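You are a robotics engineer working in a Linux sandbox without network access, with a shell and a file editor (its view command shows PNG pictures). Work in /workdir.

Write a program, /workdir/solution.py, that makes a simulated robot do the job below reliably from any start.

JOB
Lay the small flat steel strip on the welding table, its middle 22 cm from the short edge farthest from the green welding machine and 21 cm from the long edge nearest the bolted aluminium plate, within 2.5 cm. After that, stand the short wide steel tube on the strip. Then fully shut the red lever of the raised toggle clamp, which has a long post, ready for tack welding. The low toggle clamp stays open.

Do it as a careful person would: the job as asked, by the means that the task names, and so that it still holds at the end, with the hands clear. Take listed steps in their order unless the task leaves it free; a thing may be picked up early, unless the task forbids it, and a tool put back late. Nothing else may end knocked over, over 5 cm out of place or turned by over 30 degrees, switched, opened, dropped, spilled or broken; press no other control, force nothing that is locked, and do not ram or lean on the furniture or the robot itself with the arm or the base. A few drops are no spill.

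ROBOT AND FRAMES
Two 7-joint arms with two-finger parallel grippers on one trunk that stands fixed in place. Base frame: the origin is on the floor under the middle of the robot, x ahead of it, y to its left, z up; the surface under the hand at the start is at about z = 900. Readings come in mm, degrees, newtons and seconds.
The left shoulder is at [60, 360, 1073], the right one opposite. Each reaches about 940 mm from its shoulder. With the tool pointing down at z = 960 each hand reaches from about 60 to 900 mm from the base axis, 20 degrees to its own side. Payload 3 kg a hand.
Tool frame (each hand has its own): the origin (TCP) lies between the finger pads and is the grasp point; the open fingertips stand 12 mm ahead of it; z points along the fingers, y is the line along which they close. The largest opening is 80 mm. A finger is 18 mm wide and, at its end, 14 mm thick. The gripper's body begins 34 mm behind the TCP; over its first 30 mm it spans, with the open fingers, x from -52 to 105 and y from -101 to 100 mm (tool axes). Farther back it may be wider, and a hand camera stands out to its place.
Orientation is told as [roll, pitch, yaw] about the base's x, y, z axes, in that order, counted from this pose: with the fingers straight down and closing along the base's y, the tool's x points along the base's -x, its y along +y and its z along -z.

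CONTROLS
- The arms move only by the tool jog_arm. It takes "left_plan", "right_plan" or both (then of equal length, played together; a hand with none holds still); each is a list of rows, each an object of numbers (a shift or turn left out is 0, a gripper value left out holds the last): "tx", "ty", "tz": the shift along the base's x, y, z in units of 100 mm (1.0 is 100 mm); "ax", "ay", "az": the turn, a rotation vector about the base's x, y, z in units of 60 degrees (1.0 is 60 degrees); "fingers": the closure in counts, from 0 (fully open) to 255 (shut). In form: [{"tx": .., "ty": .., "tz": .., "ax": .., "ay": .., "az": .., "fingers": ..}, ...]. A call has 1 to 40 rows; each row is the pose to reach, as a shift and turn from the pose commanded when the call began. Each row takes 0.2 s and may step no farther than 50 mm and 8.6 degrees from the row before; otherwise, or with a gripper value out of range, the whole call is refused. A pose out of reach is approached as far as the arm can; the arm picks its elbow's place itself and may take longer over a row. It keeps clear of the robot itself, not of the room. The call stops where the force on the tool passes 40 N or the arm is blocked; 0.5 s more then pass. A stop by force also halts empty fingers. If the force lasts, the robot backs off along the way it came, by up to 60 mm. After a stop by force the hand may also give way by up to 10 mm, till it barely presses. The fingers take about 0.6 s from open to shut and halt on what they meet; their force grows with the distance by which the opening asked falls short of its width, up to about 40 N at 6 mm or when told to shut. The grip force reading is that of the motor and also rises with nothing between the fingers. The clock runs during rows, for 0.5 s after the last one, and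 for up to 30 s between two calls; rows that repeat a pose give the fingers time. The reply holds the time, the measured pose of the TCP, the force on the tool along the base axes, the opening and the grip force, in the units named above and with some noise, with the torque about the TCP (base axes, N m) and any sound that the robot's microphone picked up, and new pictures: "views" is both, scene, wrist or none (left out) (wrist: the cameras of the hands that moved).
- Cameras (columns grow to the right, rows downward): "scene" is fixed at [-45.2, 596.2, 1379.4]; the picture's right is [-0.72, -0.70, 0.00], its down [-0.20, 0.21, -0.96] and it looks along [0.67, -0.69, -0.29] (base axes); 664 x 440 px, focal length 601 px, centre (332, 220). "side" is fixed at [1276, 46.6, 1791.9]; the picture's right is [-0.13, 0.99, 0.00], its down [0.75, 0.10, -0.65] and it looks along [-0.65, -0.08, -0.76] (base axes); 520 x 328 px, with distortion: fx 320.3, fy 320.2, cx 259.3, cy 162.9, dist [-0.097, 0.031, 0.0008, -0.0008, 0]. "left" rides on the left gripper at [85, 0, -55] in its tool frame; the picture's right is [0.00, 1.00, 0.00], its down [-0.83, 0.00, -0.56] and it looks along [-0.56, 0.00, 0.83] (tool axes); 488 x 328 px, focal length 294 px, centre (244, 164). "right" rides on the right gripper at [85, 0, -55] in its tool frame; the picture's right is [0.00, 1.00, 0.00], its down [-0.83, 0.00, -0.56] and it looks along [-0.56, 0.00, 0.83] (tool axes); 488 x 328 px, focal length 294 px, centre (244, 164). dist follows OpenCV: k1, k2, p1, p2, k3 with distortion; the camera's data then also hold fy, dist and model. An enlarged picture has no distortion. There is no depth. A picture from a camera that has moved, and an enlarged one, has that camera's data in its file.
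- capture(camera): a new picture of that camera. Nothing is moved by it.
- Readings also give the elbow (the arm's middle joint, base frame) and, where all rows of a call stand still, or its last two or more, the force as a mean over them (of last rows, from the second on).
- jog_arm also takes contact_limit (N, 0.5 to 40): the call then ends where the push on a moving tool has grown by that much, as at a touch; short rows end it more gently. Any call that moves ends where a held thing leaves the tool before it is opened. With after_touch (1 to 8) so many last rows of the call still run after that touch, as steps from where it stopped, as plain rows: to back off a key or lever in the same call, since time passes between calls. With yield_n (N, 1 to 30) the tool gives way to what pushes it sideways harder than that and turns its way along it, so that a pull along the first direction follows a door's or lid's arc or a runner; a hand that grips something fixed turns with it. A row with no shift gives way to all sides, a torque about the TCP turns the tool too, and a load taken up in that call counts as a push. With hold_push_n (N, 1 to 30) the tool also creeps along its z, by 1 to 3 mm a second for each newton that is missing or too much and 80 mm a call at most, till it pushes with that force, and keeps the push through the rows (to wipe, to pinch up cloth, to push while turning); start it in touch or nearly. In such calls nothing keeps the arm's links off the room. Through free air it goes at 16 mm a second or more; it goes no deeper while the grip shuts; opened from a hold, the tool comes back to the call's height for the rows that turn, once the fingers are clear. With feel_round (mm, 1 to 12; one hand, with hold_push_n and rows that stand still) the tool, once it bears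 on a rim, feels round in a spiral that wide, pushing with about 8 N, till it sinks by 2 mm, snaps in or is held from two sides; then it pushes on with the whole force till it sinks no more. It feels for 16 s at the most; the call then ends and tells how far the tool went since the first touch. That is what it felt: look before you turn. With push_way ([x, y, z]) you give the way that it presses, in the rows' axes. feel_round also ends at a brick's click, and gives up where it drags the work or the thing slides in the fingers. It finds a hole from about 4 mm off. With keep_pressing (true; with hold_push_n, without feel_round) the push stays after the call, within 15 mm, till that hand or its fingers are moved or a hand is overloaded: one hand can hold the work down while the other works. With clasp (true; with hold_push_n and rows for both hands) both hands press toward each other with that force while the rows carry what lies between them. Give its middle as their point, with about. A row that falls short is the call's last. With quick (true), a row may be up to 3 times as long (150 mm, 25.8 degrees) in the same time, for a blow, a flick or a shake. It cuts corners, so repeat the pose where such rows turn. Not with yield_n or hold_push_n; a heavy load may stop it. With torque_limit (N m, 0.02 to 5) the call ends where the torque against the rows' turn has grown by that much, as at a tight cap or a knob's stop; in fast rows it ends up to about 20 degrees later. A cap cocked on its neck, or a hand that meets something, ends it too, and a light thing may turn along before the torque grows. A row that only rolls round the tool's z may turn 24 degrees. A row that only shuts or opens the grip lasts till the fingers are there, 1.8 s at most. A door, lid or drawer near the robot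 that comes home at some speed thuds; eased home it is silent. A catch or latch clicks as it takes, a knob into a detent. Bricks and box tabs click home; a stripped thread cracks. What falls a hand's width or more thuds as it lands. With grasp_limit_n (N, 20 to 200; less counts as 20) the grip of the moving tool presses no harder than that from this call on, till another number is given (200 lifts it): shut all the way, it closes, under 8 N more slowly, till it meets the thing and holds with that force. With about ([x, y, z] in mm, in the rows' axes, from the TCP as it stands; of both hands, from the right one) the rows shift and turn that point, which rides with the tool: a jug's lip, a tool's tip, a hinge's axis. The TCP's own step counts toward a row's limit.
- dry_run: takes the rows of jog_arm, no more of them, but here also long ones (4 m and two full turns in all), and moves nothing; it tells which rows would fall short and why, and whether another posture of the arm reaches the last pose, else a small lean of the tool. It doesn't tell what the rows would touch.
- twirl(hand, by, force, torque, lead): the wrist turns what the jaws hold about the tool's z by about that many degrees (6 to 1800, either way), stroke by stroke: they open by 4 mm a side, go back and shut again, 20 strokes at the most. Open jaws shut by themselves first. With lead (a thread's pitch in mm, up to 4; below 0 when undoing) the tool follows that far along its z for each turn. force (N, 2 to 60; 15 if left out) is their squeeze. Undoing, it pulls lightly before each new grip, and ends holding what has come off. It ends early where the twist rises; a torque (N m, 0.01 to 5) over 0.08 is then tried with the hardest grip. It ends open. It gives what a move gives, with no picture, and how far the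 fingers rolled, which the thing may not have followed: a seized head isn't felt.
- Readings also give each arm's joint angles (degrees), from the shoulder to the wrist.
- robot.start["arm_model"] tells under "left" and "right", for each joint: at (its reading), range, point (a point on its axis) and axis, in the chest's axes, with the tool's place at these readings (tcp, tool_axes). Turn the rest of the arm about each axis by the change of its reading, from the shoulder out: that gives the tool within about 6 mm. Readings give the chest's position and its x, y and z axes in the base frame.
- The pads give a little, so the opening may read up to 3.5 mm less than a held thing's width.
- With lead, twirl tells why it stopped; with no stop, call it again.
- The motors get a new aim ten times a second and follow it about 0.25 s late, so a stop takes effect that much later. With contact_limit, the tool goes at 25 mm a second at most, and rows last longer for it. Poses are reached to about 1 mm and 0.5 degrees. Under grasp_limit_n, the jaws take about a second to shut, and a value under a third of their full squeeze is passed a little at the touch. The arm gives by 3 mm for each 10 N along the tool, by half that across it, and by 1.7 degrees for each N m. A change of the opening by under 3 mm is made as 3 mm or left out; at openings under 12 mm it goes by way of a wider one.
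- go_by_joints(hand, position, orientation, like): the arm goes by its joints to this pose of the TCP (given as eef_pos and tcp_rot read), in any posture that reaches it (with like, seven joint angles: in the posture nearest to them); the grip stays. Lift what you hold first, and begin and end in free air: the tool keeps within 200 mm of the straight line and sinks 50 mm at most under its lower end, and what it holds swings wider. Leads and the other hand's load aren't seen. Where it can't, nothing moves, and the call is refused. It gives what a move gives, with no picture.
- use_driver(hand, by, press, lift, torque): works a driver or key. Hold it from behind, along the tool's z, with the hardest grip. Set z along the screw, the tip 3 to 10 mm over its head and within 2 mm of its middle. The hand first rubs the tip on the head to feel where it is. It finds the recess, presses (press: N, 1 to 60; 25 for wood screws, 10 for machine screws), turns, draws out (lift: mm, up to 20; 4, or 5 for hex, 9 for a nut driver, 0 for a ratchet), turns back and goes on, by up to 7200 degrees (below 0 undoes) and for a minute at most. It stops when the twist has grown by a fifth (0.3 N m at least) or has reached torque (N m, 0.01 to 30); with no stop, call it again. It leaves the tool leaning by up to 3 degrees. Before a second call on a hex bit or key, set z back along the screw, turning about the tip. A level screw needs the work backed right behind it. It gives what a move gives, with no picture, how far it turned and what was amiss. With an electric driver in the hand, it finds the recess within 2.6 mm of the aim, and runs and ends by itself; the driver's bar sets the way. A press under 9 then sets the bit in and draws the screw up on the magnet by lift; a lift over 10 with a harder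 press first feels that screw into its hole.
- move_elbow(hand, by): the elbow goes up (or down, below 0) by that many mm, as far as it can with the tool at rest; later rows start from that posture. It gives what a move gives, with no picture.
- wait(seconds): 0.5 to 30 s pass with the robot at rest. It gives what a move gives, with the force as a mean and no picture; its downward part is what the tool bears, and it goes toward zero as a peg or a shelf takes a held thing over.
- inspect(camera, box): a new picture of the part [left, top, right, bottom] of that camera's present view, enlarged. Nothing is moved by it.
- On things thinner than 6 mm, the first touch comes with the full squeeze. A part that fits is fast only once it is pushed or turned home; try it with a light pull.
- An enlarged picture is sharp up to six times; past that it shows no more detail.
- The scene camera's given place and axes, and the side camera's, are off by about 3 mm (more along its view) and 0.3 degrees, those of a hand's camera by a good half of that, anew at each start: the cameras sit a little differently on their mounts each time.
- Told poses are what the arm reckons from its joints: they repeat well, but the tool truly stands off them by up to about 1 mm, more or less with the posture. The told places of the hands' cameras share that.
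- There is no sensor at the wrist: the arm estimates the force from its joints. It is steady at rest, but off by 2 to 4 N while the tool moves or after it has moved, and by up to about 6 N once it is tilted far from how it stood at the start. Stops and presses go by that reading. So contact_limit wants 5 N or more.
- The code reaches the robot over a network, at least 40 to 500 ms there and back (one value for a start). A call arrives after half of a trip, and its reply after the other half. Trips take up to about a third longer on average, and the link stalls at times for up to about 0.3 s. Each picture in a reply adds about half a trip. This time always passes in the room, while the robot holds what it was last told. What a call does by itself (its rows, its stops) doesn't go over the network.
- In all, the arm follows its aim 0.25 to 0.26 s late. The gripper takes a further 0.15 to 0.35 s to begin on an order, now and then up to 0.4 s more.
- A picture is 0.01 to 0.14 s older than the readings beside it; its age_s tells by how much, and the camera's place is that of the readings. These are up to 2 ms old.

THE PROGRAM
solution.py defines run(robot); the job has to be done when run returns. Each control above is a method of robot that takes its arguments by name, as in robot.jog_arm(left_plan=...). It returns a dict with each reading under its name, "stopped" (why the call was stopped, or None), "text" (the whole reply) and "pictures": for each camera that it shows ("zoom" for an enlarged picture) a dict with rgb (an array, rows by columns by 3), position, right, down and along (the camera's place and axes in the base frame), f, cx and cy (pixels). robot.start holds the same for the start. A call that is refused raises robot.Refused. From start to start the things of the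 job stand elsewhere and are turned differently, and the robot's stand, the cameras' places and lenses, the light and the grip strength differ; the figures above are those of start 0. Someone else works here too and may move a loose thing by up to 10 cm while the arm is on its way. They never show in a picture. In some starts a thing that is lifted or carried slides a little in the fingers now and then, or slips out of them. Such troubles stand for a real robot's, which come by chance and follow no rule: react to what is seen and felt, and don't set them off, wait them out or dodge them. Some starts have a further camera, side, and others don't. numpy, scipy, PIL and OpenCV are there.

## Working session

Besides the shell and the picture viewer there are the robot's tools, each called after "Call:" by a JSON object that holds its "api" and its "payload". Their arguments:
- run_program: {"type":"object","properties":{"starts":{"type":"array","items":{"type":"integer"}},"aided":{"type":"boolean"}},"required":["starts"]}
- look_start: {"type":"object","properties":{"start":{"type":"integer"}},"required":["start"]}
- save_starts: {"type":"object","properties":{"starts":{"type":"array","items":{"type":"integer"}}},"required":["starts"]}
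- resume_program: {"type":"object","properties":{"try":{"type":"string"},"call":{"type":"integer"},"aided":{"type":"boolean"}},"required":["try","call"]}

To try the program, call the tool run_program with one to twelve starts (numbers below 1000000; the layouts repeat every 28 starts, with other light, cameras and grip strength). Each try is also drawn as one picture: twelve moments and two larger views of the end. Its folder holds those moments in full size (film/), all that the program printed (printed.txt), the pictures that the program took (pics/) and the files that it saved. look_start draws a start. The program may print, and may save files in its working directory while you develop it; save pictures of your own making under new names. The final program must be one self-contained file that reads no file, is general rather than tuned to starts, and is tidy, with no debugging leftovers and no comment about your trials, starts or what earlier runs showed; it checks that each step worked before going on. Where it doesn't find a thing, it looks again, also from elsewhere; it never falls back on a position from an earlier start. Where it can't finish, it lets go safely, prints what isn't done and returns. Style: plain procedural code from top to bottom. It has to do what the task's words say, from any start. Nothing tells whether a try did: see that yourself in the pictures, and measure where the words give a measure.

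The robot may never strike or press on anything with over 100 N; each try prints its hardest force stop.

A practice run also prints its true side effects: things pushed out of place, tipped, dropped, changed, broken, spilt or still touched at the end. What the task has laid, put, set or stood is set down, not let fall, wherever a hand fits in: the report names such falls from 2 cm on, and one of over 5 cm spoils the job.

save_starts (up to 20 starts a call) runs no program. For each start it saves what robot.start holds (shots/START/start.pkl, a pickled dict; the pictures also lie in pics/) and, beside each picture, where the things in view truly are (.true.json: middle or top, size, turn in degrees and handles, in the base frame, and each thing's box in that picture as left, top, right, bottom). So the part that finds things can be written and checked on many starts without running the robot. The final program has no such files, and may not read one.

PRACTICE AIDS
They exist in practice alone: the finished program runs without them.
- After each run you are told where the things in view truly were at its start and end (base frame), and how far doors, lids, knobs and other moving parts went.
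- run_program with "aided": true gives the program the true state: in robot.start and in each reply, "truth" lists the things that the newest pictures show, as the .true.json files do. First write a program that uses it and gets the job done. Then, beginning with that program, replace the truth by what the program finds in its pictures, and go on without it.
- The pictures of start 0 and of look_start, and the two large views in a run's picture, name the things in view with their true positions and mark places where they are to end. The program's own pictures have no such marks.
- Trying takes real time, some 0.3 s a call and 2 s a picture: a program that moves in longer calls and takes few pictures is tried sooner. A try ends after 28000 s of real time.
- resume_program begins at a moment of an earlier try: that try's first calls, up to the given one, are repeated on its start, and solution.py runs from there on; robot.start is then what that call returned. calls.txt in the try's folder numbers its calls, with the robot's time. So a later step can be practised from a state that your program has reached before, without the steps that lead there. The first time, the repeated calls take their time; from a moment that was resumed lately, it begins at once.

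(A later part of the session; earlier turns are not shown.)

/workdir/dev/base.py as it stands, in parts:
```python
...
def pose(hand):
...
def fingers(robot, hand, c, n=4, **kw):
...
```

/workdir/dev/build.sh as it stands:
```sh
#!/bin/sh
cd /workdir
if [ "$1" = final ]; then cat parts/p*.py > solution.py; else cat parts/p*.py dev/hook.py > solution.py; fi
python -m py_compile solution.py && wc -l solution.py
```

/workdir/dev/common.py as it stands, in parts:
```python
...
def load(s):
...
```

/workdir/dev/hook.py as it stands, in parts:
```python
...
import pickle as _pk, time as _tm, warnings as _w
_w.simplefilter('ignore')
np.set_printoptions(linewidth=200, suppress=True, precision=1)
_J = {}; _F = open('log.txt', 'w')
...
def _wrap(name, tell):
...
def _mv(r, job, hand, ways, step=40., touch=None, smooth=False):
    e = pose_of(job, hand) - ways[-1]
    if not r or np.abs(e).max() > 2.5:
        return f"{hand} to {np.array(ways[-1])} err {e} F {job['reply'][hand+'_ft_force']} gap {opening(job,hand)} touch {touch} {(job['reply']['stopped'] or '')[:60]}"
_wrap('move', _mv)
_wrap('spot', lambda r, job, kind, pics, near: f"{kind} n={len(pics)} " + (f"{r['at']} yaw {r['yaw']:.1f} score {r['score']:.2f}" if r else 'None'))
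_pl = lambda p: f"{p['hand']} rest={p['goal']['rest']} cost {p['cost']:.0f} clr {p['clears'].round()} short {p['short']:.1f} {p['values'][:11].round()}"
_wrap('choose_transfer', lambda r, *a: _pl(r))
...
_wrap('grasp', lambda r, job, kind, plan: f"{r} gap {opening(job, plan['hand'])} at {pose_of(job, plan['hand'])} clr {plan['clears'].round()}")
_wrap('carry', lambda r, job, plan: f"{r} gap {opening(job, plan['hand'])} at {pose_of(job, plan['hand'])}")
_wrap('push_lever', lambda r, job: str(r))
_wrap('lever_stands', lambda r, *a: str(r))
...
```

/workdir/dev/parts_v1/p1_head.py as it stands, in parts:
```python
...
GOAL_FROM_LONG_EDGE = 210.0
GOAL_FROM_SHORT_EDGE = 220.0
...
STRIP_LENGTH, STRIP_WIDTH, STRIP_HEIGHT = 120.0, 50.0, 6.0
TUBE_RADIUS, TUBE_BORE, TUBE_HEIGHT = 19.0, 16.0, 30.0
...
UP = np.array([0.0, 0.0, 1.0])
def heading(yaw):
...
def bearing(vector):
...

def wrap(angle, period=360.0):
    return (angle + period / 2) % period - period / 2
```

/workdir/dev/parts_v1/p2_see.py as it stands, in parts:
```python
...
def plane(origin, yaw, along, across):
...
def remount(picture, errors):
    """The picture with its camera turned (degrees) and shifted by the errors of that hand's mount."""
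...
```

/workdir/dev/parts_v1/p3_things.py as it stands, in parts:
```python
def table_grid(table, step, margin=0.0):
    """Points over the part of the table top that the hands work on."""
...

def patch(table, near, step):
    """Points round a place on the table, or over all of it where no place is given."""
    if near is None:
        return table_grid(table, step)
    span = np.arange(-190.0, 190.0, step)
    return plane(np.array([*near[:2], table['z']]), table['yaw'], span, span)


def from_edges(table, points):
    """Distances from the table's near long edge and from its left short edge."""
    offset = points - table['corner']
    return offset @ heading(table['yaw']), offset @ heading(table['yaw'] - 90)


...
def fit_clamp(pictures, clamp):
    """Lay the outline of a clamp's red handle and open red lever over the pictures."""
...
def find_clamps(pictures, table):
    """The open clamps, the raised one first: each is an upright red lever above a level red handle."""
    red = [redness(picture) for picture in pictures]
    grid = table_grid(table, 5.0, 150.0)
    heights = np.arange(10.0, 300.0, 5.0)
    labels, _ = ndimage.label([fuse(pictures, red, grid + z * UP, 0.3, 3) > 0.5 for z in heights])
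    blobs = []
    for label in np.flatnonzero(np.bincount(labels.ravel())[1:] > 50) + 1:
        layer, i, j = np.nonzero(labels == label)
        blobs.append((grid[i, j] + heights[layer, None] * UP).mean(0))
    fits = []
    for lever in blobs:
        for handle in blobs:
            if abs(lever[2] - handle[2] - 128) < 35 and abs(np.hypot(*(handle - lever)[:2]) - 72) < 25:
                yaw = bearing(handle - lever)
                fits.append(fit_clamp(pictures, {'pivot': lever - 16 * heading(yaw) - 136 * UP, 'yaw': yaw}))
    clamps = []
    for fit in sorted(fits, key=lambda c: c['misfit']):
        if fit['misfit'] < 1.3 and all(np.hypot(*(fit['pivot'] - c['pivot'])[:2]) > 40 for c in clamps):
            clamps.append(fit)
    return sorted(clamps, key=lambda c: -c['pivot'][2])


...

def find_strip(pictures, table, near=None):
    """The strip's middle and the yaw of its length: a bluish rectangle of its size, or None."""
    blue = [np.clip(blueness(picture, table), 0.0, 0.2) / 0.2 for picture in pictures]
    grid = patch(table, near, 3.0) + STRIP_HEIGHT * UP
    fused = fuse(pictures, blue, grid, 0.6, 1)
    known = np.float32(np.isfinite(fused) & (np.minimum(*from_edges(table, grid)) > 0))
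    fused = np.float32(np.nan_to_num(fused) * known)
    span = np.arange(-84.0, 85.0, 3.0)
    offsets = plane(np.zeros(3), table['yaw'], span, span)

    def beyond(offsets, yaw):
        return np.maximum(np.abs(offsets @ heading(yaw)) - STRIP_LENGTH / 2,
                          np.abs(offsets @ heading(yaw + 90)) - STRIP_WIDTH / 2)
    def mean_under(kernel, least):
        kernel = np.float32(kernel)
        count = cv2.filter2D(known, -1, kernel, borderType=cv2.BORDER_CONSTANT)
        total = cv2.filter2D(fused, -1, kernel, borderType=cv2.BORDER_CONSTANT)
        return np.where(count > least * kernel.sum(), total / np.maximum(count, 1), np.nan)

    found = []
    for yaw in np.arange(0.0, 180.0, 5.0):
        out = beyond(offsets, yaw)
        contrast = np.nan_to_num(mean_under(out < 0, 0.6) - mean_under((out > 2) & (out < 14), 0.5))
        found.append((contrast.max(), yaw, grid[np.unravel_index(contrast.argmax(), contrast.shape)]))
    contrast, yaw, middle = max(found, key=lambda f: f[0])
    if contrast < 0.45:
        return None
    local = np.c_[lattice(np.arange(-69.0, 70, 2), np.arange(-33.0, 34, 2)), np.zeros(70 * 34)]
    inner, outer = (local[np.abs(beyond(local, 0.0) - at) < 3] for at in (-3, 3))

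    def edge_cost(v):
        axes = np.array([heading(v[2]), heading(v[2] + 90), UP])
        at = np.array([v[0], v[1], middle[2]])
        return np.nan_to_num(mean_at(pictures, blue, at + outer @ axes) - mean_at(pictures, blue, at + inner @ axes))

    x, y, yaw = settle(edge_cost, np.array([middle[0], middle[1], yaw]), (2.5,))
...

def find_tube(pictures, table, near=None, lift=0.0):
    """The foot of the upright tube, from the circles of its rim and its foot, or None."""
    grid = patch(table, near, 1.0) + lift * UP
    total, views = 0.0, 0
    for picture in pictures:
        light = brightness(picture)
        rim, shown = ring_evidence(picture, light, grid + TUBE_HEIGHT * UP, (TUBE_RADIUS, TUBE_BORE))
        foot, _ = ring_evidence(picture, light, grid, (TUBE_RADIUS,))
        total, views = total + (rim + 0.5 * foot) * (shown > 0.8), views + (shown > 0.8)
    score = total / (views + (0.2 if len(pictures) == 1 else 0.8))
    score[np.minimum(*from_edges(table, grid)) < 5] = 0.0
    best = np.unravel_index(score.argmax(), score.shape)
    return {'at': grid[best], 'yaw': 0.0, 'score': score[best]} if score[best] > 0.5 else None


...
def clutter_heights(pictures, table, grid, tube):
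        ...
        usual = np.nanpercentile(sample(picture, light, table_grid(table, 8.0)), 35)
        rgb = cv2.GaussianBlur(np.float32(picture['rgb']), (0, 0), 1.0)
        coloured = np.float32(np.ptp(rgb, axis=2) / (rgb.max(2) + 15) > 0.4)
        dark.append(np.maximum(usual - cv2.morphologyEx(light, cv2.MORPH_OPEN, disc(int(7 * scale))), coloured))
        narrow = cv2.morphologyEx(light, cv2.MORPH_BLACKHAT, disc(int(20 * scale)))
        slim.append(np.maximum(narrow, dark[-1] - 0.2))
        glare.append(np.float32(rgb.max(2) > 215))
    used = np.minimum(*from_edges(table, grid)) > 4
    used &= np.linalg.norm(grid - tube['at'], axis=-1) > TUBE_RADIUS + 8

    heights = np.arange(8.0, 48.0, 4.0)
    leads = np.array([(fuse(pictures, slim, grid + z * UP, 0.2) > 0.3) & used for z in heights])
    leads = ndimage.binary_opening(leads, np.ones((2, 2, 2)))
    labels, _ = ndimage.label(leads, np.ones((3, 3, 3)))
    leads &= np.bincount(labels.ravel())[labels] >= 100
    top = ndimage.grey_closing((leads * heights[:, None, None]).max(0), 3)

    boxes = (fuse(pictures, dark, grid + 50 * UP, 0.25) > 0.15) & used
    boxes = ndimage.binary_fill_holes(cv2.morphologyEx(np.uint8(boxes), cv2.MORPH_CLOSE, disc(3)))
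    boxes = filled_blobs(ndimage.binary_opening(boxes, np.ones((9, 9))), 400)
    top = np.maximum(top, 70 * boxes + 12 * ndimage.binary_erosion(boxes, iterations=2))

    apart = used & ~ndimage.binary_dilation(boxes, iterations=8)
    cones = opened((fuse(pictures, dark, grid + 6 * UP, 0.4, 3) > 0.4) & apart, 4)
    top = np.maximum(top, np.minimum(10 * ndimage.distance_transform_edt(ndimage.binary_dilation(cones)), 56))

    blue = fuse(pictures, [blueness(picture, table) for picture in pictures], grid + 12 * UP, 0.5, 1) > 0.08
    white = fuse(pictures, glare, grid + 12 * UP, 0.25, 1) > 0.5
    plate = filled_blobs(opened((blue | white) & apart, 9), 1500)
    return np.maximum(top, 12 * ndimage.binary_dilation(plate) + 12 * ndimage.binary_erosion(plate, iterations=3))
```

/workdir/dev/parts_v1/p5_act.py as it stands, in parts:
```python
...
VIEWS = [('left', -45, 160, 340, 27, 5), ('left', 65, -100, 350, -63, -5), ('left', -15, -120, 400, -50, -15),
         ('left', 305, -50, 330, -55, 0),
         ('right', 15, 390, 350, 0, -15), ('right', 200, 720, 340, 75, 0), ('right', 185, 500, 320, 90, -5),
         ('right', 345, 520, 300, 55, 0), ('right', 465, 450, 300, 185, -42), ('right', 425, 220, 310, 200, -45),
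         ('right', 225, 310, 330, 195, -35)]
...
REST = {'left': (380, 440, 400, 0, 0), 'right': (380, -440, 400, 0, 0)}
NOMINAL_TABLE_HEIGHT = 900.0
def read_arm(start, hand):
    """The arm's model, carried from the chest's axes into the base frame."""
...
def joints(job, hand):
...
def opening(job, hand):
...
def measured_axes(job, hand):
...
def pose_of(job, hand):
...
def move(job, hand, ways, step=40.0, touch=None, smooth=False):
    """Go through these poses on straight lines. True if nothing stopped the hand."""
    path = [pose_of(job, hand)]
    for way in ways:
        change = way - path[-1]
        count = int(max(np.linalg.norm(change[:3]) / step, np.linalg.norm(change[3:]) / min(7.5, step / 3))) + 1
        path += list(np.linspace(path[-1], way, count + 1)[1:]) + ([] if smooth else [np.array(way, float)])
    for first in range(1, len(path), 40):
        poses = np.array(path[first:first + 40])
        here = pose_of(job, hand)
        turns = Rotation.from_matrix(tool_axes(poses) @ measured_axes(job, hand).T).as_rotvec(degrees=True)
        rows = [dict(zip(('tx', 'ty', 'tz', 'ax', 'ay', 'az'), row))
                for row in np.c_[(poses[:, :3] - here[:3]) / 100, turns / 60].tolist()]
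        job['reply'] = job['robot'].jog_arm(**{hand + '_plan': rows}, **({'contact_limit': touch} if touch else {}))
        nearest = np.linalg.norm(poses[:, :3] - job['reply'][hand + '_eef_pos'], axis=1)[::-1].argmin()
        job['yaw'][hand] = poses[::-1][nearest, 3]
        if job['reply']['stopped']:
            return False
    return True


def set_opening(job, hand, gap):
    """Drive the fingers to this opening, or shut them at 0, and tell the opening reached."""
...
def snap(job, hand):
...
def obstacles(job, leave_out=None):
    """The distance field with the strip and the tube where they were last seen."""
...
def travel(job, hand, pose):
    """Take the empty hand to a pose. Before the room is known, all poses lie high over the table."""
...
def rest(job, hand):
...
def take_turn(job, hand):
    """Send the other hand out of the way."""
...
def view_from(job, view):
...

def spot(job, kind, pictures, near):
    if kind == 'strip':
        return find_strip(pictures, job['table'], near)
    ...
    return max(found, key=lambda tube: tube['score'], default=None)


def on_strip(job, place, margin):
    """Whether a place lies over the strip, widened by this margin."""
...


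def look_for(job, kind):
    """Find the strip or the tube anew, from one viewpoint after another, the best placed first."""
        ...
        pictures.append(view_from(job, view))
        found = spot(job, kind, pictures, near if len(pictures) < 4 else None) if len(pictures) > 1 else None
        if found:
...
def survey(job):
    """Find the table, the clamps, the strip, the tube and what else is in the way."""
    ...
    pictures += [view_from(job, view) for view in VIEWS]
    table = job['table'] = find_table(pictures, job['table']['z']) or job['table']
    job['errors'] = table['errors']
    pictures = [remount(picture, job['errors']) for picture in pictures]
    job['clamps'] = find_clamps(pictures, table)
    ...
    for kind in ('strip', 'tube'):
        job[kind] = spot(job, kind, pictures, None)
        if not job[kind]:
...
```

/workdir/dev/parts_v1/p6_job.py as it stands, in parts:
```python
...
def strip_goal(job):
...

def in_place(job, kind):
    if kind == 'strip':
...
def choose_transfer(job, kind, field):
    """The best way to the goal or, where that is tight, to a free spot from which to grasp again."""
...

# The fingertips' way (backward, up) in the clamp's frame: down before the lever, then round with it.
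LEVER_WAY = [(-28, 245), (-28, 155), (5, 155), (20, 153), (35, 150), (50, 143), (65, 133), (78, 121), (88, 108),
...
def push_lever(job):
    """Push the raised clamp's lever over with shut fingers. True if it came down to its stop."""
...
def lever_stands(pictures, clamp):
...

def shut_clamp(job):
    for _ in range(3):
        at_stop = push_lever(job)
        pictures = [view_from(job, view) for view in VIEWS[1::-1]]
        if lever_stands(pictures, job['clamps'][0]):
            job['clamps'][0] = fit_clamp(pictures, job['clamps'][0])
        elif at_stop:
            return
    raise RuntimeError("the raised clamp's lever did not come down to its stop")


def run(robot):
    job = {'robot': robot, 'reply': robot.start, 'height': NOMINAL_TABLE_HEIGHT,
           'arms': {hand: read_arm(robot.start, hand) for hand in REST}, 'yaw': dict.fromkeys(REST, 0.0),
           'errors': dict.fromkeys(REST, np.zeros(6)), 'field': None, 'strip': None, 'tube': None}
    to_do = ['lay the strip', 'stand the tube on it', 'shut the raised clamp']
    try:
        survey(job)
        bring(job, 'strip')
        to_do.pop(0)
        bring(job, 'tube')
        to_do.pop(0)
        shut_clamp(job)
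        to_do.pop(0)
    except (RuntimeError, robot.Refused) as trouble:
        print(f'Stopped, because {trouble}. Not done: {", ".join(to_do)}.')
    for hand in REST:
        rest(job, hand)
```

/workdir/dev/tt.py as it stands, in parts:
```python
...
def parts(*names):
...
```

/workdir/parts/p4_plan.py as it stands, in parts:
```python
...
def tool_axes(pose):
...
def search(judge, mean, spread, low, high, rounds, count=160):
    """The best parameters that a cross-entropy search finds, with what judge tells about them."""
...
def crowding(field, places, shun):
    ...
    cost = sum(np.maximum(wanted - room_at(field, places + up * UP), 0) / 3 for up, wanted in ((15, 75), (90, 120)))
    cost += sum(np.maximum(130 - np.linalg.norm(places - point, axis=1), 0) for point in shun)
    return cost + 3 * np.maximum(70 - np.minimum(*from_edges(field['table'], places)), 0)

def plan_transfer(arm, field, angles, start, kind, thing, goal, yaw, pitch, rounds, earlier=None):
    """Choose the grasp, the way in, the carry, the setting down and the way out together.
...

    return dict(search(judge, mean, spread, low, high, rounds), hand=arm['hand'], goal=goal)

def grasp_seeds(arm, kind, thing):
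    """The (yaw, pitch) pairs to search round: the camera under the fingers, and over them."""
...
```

```bash
cd /workdir; python - <<'E'
def edit(p,*pairs):
    s=open(p).read()
    for a,b in pairs:
        assert s.count(a)==1,(p,a,s.count(a))
        s=s.replace(a,b)
    open(p,'w').write(s)
edit('parts/p1_head.py',('''def wrap(''','''def apart(points, place):
    """The level distance of points from a place."""
    return np.linalg.norm(points[..., :2] - place[:2], axis=-1)


def wrap('''))
s=open('parts/p3_things.py').read()
a=s.index('def patch('); b=s.index('def from_edges')
s=s[:a]+'''def patch(table, near, reach, step):
    """Points round a place on the table, and which of them lie within reach of it. No reach: all the table."""
    if reach is None:
        grid = table_grid(table, step)
        return grid, np.minimum(*from_edges(table, grid)) > 5
    span = np.arange(-reach - 90.0, reach + 90.0, step)
    grid = plane(np.array([*near[:2], table['z']]), table['yaw'], span, span)
    return grid, (np.minimum(*from_edges(table, grid)) > 5) & (apart(grid, near) < reach)


'''+s[b:]
open('parts/p3_things.py','w').write(s)
edit('parts/p3_things.py',
('''def find_strip(pictures, table, near=None):
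    """The strip's middle and the yaw of its length: a bluish rectangle of its size, or None."""''',
'''def find_strip(pictures, table, near, reach):
    """The middle and the yaw of the likeliest strip: a bluish rectangle of its size."""'''),
('''    grid = patch(table, near, 3.0) + STRIP_HEIGHT * UP
''','''    grid, allowed = patch(table, near, reach, 3.0)
    grid = grid + STRIP_HEIGHT * UP
'''),
('''mean_under((out > 2) & (out < 14), 0.5))
''','''mean_under((out > 2) & (out < 14), 0.5)) * allowed
'''),
('''    if contrast < 0.45:
        return None
''',''),
('''def find_tube(pictures, table, near=None, lift=0.0):
    """The foot of the upright tube, from the circles of its rim and its foot, or None."""
    grid = patch(table, near, 1.0) + lift * UP
''','''def find_tube(pictures, table, near, reach, lift):
    """The foot of the likeliest upright tube, from the circles of its rim and its foot."""
    grid, allowed = patch(table, near, reach, 1.0)
    grid = grid + lift * UP
'''),
('''    score = total / (views + (0.2 if len(pictures) == 1 else 0.8))
    score[np.minimum(*from_edges(table, grid)) < 5] = 0.0
''','''    score = allowed * total / (views + (0.2 if len(pictures) == 1 else 0.8))
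'''),
(''''score': score[best]} if score[best] > 0.5 else None''',''''score': score[best]}'''),
('np.hypot(*(handle - lever)[:2])','apart(handle, lever)'),
("np.hypot(*(fit['pivot'] - c['pivot'])[:2])","apart(fit['pivot'], c['pivot'])"),
("    used &= np.linalg.norm(grid - tube['at'], axis=-1) > TUBE_RADIUS + 8","    used &= apart(grid, tube['at']) > TUBE_RADIUS + 8"),
("    apart = used & ~","    elsewhere = used & ~"),("> 0.4) & apart, 4)","> 0.4) & elsewhere, 4)"),("(blue | white) & apart","(blue | white) & elsewhere"))
edit('parts/p4_plan.py',("np.linalg.norm(places - point, axis=1)","apart(places, point)"))
s=open('parts/p5_act.py').read()
a=s.index('def spot('); b=s.index('def on_strip')
s=s[:a]+'''def spot(job, kind, pictures, reach=None, least=0.48):
    """The strip or the tube in these pictures, within reach of where it is thought to be, or None."""
    table, near = job['table'], job[kind]['at'] if reach else None
    if kind == 'strip':
        found = [find_strip(pictures, table, near, reach)]
    else:
        found = [find_tube(pictures, table, near, reach, lift) for lift in (0.0, STRIP_HEIGHT)]
        found = [tube for tube in found if (tube['at'][2] > table['z'] + 1) == on_strip(job, tube['at'], 5)]
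    return max((thing for thing in found if thing['score'] > least), key=lambda thing: thing['score'], default=None)


def still_there(job, kind, pictures):
    """Whether the pictures show the thing, partly hidden or not, where it is thought to be."""
    seen = spot(job, kind, pictures, 20, 0.35)
    return bool(seen) and apart(seen['at'], job[kind]['at']) < 10


'''+s[b:]
open('parts/p5_act.py','w').write(s)
edit('parts/p5_act.py',
("spot(job, kind, pictures, near if len(pictures) < 4 else None) if len(pictures) > 1 else None",
 "spot(job, kind, pictures, 170 if job[kind] and len(pictures) < 4 else None) if len(pictures) > 1 else None"),
("job[kind] = spot(job, kind, pictures, None)","job[kind] = spot(job, kind, pictures)"))
s=open('parts/p6_job.py').read()
a=s.index('def in_place('); b=s.index('# The fingertips')
s=s[:a]+'''def choose_transfer(job, kind, field, aside):
    """The best way to the thing's goal or, where that is tight, to a free spot from which to grasp again."""
    thing, other, table = job[kind], job['tube' if kind == 'strip' else 'strip'], job['table']
    target = strip_goal(job) if kind == 'strip' else other['at'] + STRIP_HEIGHT * UP
    direct = {'at': target, 'slack': 5, 'per_mm': 0.5, 'over': 0, 'shun': []}
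    middle = {'at': strip_goal(job) + 150 * heading(table['yaw'] - 55), 'slack': 150, 'per_mm': 0.02, 'over': 0,
              'shun': [strip_goal(job), other['at']]}
    over_clamps = dict(middle, over=150)
    nearer = dict(middle, at=np.r_[thing['at'][:2], table['z']] - 70 * heading(bearing(thing['at'])), slack=80)
    options = [('right', direct, 0), ('right', middle, 12), ('left', middle, 20), ('left', over_clamps, 40),
               ('right', over_clamps, 40), ('left', nearer, 80), ('right', nearer, 80)]
    best = {'cost': np.inf}
    for _ in range(3):
        for hand, goal, extra in options[aside:]:
            arm = job['arms'][hand]
            for yaw, pitch in grasp_seeds(arm, kind, thing) if best['cost'] > extra + 12 else []:
                plan = plan_transfer(arm, field, joints(job, hand), pose_of(job, hand), kind, thing, goal, yaw, pitch)
                best = min(best, dict(plan, cost=plan['cost'] + extra), key=lambda p: p['cost'])
        if best['clears'].min() > 4 and best['short'] < 1:
            break
    if best['clears'].min() < -12 or best['short'] > 6:
        raise RuntimeError(f'there is no clear way to the {kind}')
    return best


def lower_to(job, hand, pose):
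    """Go down slowly to this pose, and a little past it, until the hand or its load touches."""
    move(job, hand, [pose + [0, 0, 3, 0, 0], pose - [0, 0, 8, 0, 0]], step=2, touch=6, smooth=True)
    return pose_of(job, hand)


def grasp(job, kind, plan):
    """Go in round the thing and shut the fingers. True if they hold something of its width."""
    hand, (above, pose) = plan['hand'], plan['ways'][:2]
    close = pose + (above - pose) * min(1.0, (16 if kind == 'strip' else 36) / max(above[2] - pose[2], 1))
    arrived = move(job, hand, [close], step=15, touch=10 if plan['clears'][0] < 15 else None)
    if arrived and kind == 'strip':
        touched = lower_to(job, hand, pose)
        arrived = touched[2] < pose[2] + 4
        if arrived:
            move(job, hand, [touched + [0, 0, 0.8, 0, 0]])
    elif arrived:
        arrived = move(job, hand, [pose], step=3, touch=8) or np.linalg.norm((pose_of(job, hand) - pose)[:3]) < 4
    width = STRIP_WIDTH if kind == 'strip' else 2 * TUBE_RADIUS
    return arrived and abs(set_opening(job, hand, 0) - (width - 2)) < 5


def carry(job, plan):
    """Carry what is held along the plan and set it down; where the way is blocked, take it back.

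    Tells the pose to withdraw to, or None if the thing slipped out.
    """
    hand, held = plan['hand'], opening(job, plan['hand'])
    ways = plan['ways'] + [0, 0, np.clip(pose_of(job, hand)[2] - plan['ways'][1][2], -4, 4), 0, 0]
    for k in range(2, 6):
        clear = plan['clears'][k - 1]
        going = move(job, hand, [ways[k]], step=np.clip(clear, 12, 20), touch=10 if clear < 10 else None)
        if opening(job, hand) < held - 6 or 'held thing' in (job['reply']['stopped'] or ''):
            return None
        if not going:
            move(job, hand, ways[k - 1:1:-1], step=12)
            lower_to(job, hand, ways[1])
            return ways[0]
    lower_to(job, hand, ways[6])
    return ways[7]


def transfer(job, kind, aside):
    """One try at picking the thing up and setting it down. True if it was seen where it was left."""
    field = obstacles(job, leave_out=kind)
    plan = choose_transfer(job, kind, field, aside)
    hand = plan['hand']
    take_turn(job, hand)
    if not travel(job, hand, plan['ways'][0]):
        return False
    set_opening(job, hand, plan['gap'])
    seen = spot(job, kind, [snap(job, hand)], 30)
    turned = wrap(seen['yaw'] - job[kind]['yaw'], 180.0) if seen else 0.0
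    if not seen or apart(seen['at'], job[kind]['at']) > 8 or abs(turned) > 6:
        return False
    job[kind] = seen
    plan = plan_transfer(job['arms'][hand], field, joints(job, hand), pose_of(job, hand), kind, seen, plan['goal'],
                         plan['values'][0] + turned, plan['values'][1], plan['values'])
    move(job, hand, [plan['ways'][0]], step=15)
    way_out = plan['ways'][0]
    if grasp(job, kind, plan):
        in_hand = (seen['at'] - plan['ways'][1][:3]) @ tool_axes(plan['ways'][1])
        way_out = carry(job, plan)
        job[kind] = dict(seen, at=pose_of(job, hand)[:3] + measured_axes(job, hand) @ in_hand)
    set_opening(job, hand, plan['gap'])
    if way_out is None:
        return False
    move(job, hand, [way_out], step=12, touch=10 if plan['clears'][6] < 12 else None)
    set_opening(job, hand, 80)
    picture = snap(job, hand)
    seen = spot(job, kind, [picture], 30)
    if not seen or apart(seen['at'], job[kind]['at']) > 15:
        return False
    job[kind] = seen
    if kind == 'tube' and on_strip(job, seen['at'], 5) and not still_there(job, 'strip', [picture]):
        look_for(job, 'strip')
    return True


def arrange(job):
    """Move the strip and then the tube until both are seen in their places."""
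    for _ in range(16):
        strip, tube = job['strip']['at'], job['tube']['at']
        stacked = on_strip(job, tube, -14) and apart(tube, strip) < 16
        if apart(strip, strip_goal(job)) > (20 if stacked else 12):
            aside = bool(on_strip(job, tube, 35) or apart(tube, strip_goal(job)) < 110)
            job['done'], kind = 0, 'tube' if aside else 'strip'
        elif not stacked:
            job['done'], kind, aside = 1, 'tube', False
        else:
            job['done'] = 2
            return
        if not transfer(job, kind, aside):
            look_for(job, kind)
    raise RuntimeError(f'the {kind} could not be put in its place')


'''+s[b:]
a=s.index('def shut_clamp(')
s=s[:a]+'''def shut_clamp(job):
    """Shut the raised clamp, and see that its lever lies flat and that the rest is as it should be."""
    for _ in range(3):
        at_stop = push_lever(job)
        pictures = [view_from(job, view) for view in VIEWS[1::-1]]
        if lever_stands(pictures, job['clamps'][0]):
            job['clamps'][0] = fit_clamp(pictures, job['clamps'][0])
        elif at_stop:
            break
    else:
        raise RuntimeError("the raised clamp's lever did not come down to its stop")
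    if not (still_there(job, 'strip', pictures) and still_there(job, 'tube', pictures)):
        print('The clamp is shut, but the strip and the tube were not both seen under it.')
    if fit_clamp(pictures, job['clamps'][1])['lever'] > job['clamps'][1]['lever'] + 7:
        print('The low clamp is no longer fully open.')


def run(robot):
    job = {'robot': robot, 'reply': robot.start, 'height': NOMINAL_TABLE_HEIGHT, 'done': 0,
           'arms': {hand: read_arm(robot.start, hand) for hand in REST}, 'yaw': dict.fromkeys(REST, 0.0),
           'errors': dict.fromkeys(REST, np.zeros(6)), 'field': None, 'strip': None, 'tube': None}
    try:
        survey(job)
        arrange(job)
        shut_clamp(job)
    except RuntimeError as trouble:
        steps = ['lay the strip', 'stand the tube on it', 'shut the raised clamp']
        print(f'Stopped, because {trouble}. Not done: {", ".join(steps[job["done"]:])}.')
    for hand in REST:
        rest(job, hand)
'''
s=s.replace('''    table = job['table']
    return table['corner'] + GOAL_FROM_LONG_EDGE * heading(table['yaw']) + GOAL_FROM_SHORT_EDGE * heading(table['yaw'] - 90)
''','''    corner, yaw = job['table']['corner'], job['table']['yaw']
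    return corner + GOAL_FROM_LONG_EDGE * heading(yaw) + GOAL_FROM_SHORT_EDGE * heading(yaw - 90)
''')
open('parts/p6_job.py','w').write(s)
edit('parts/p4_plan.py',("goal, yaw, pitch, rounds, earlier=None)","goal, yaw, pitch, earlier=None)"),
("search(judge, mean, spread, low, high, rounds), hand=","search(judge, mean, spread, low, high, 14 if earlier is None else 5), hand="))
edit('parts/p5_act.py',('''        job['reply'] = job['robot'].jog_arm(**{hand + '_plan': rows}, **({'contact_limit': touch} if touch else {}))
''','''        try:
            job['reply'] = job['robot'].jog_arm(**{hand + '_plan': rows}, **({'contact_limit': touch} if touch else {}))
        except job['robot'].Refused:
            return False
'''))
edit('dev/hook.py',("lambda r, job, kind, pics, near: f\"{kind} n={len(pics)} \"","lambda r, job, kind, pics, *a: f\"{kind} n={len(pics)} \""),
("rest={p['goal']['rest']}","goal={p['goal']['slack']},{p['goal']['over']}"),
("lambda r, job, plan: f\"{r} gap","lambda r, job, plan: f\"{r is not None} gap"),
("_wrap('push_lever'","_wrap('still_there', lambda r, job, kind, p: '' if r else kind + ' NO')\n_wrap('push_lever'"),
("_w.simplefilter('ignore')\n",""))
E
dev/build.sh; cd dev; cat > t19.py <<'E'
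from tt import *
import sys
globals().update(parts())
for d in sorted(glob.glob('/workdir/runs/01[345]_*')):
    D=pickle.load(open(d+'/log.pkl','rb')); job=D['job']; P=D['pics']; G=strip_goal(job); o=[]
    for tag,pp in (('post',P[-3:-2]),('end',P[-2:]),('empty',P[1:3] if d[-1] else 0)):
        if tag=='empty':
            k=[i for i,p in enumerate(P) if p['hand']=='left'][-6:-4]; pp=[remount(P[i],job['errors']) for i in k]
        f=lambda r,k:'%2.0f %.2f'%(apart(r['at'],job[k]['at']),r['score']) if r else 'None'
        o.append(f"{tag}: strip {f(spot(job,'strip',pp,20,-1),'strip')} tube {f(spot(job,'tube',pp,20,-1),'tube')}")
    print(d[-11:],' | '.join(o),flush=True)
E
python t19.py
```

```text
1111 solution.py
/013_start1 post: strip  1 0.52 tube  0 0.94 | end: strip  3 0.54 tube  2 0.54 | empty: strip 22 0.06 tube  7 0.11
/013_start2 post: strip  0 0.53 tube  0 0.94 | end: strip  2 0.55 tube  1 0.60 | empty: strip 29 0.07 tube  4 0.11
/013_start3 post: strip  0 0.52 tube  0 0.94 | end: strip  1 0.56 tube  2 0.55 | empty: strip 22 0.12 tube 12 0.09
/013_start4 post: strip  1 0.51 tube  0 0.92 | end: strip  2 0.56 tube  1 0.54 | empty: strip 18 0.14 tube 18 0.10
/013_start5 post: strip  0 0.51 tube  0 0.89 | end: strip  2 0.57 tube  1 0.53 | empty: strip 23 0.10 tube  6 0.12
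/013_start6 post: strip  1 0.72 tube  0 0.91 | end: strip  1 0.59 tube  2 0.55 | empty: strip 18 0.36 tube 20 0.08
014_start10 post: strip  1 0.54 tube  0 0.91 | end: strip  1 0.55 tube  4 0.49 | empty: strip 23 0.11 tube 14 0.11
014_start14 post: strip  0 0.53 tube  0 0.90 | end: strip  2 0.59 tube  2 0.59 | empty: strip 47 0.08 tube  6 0.10
014_start17 post: strip  0 0.56 tube  0 0.91 | end: strip  2 0.52 tube  2 0.68 | empty: strip 29 0.16 tube 14 0.14
014_start18 post: strip  0 0.52 tube  0 0.87 | end: strip  1 0.57 tube  1 0.50 | empty: strip 17 0.08 tube  6 0.10
014_start21 post: strip  1 0.60 tube  0 0.86 | end: strip  1 0.35 tube  1 0.54 | empty: strip 33 0.12 tube  6 0.11
014_start24 post: strip  0 0.54 tube  0 0.85 | end: strip  1 0.50 tube  0 0.52 | empty: strip 20 0.11 tube 14 0.11
015_start11 post: strip  0 0.70 tube  0 0.96 | end: strip  1 0.50 tube  1 0.61 | empty: strip 17 0.07 tube 12 0.10
015_start12 post: strip  0 0.53 tube  0 0.87 | end: strip  1 0.47 tube  1 0.54 | empty: strip 23 0.06 tube 16 0.10
015_start15 post: strip  0 0.57 tube  0 0.87 | end: strip  1 0.56 tube  4 0.49 | empty: strip 41 0.05 tube  6 0.10
015_start16 post: strip  0 0.61 tube  0 0.91 | end: strip  2 0.43 tube  1 0.58 | empty: strip 37 0.05 tube 16 0.11
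015_start19 post: strip  0 0.57 tube  0 0.95 | end: strip  2 0.50 tube  2 0.57 | empty: strip 18 0.07 tube  1 0.10
/015_start7 post: strip  1 0.51 tube  0 0.91 | end: strip  3 0.53 tube  1 0.43 | empty: strip 15 0.07 tube  8 0.11
/015_start8 post: strip  0 0.59 tube  0 0.93 | end: strip  1 0.58 tube  3 0.53 | empty: strip 19 0.04 tube 16 0.10
/015_start9 post: strip  1 0.64 tube  0 0.95 | end: strip  2 0.55 tube  0 0.55 | empty: strip 21 0.12 tube 17 0.11
```

```bash
cd /workdir; sed -i 's/pictures, 20, 0.35)/pictures, 20, 0.28)/' parts/p5_act.py; sed -i 's/^    e = pose_of(job, hand) - ways\[-1\]/    if not len(ways): return\n    e = pose_of(job, hand) - ways[-1]/' dev/hook.py; dev/build.sh
```

```text
1112 solution.py
```

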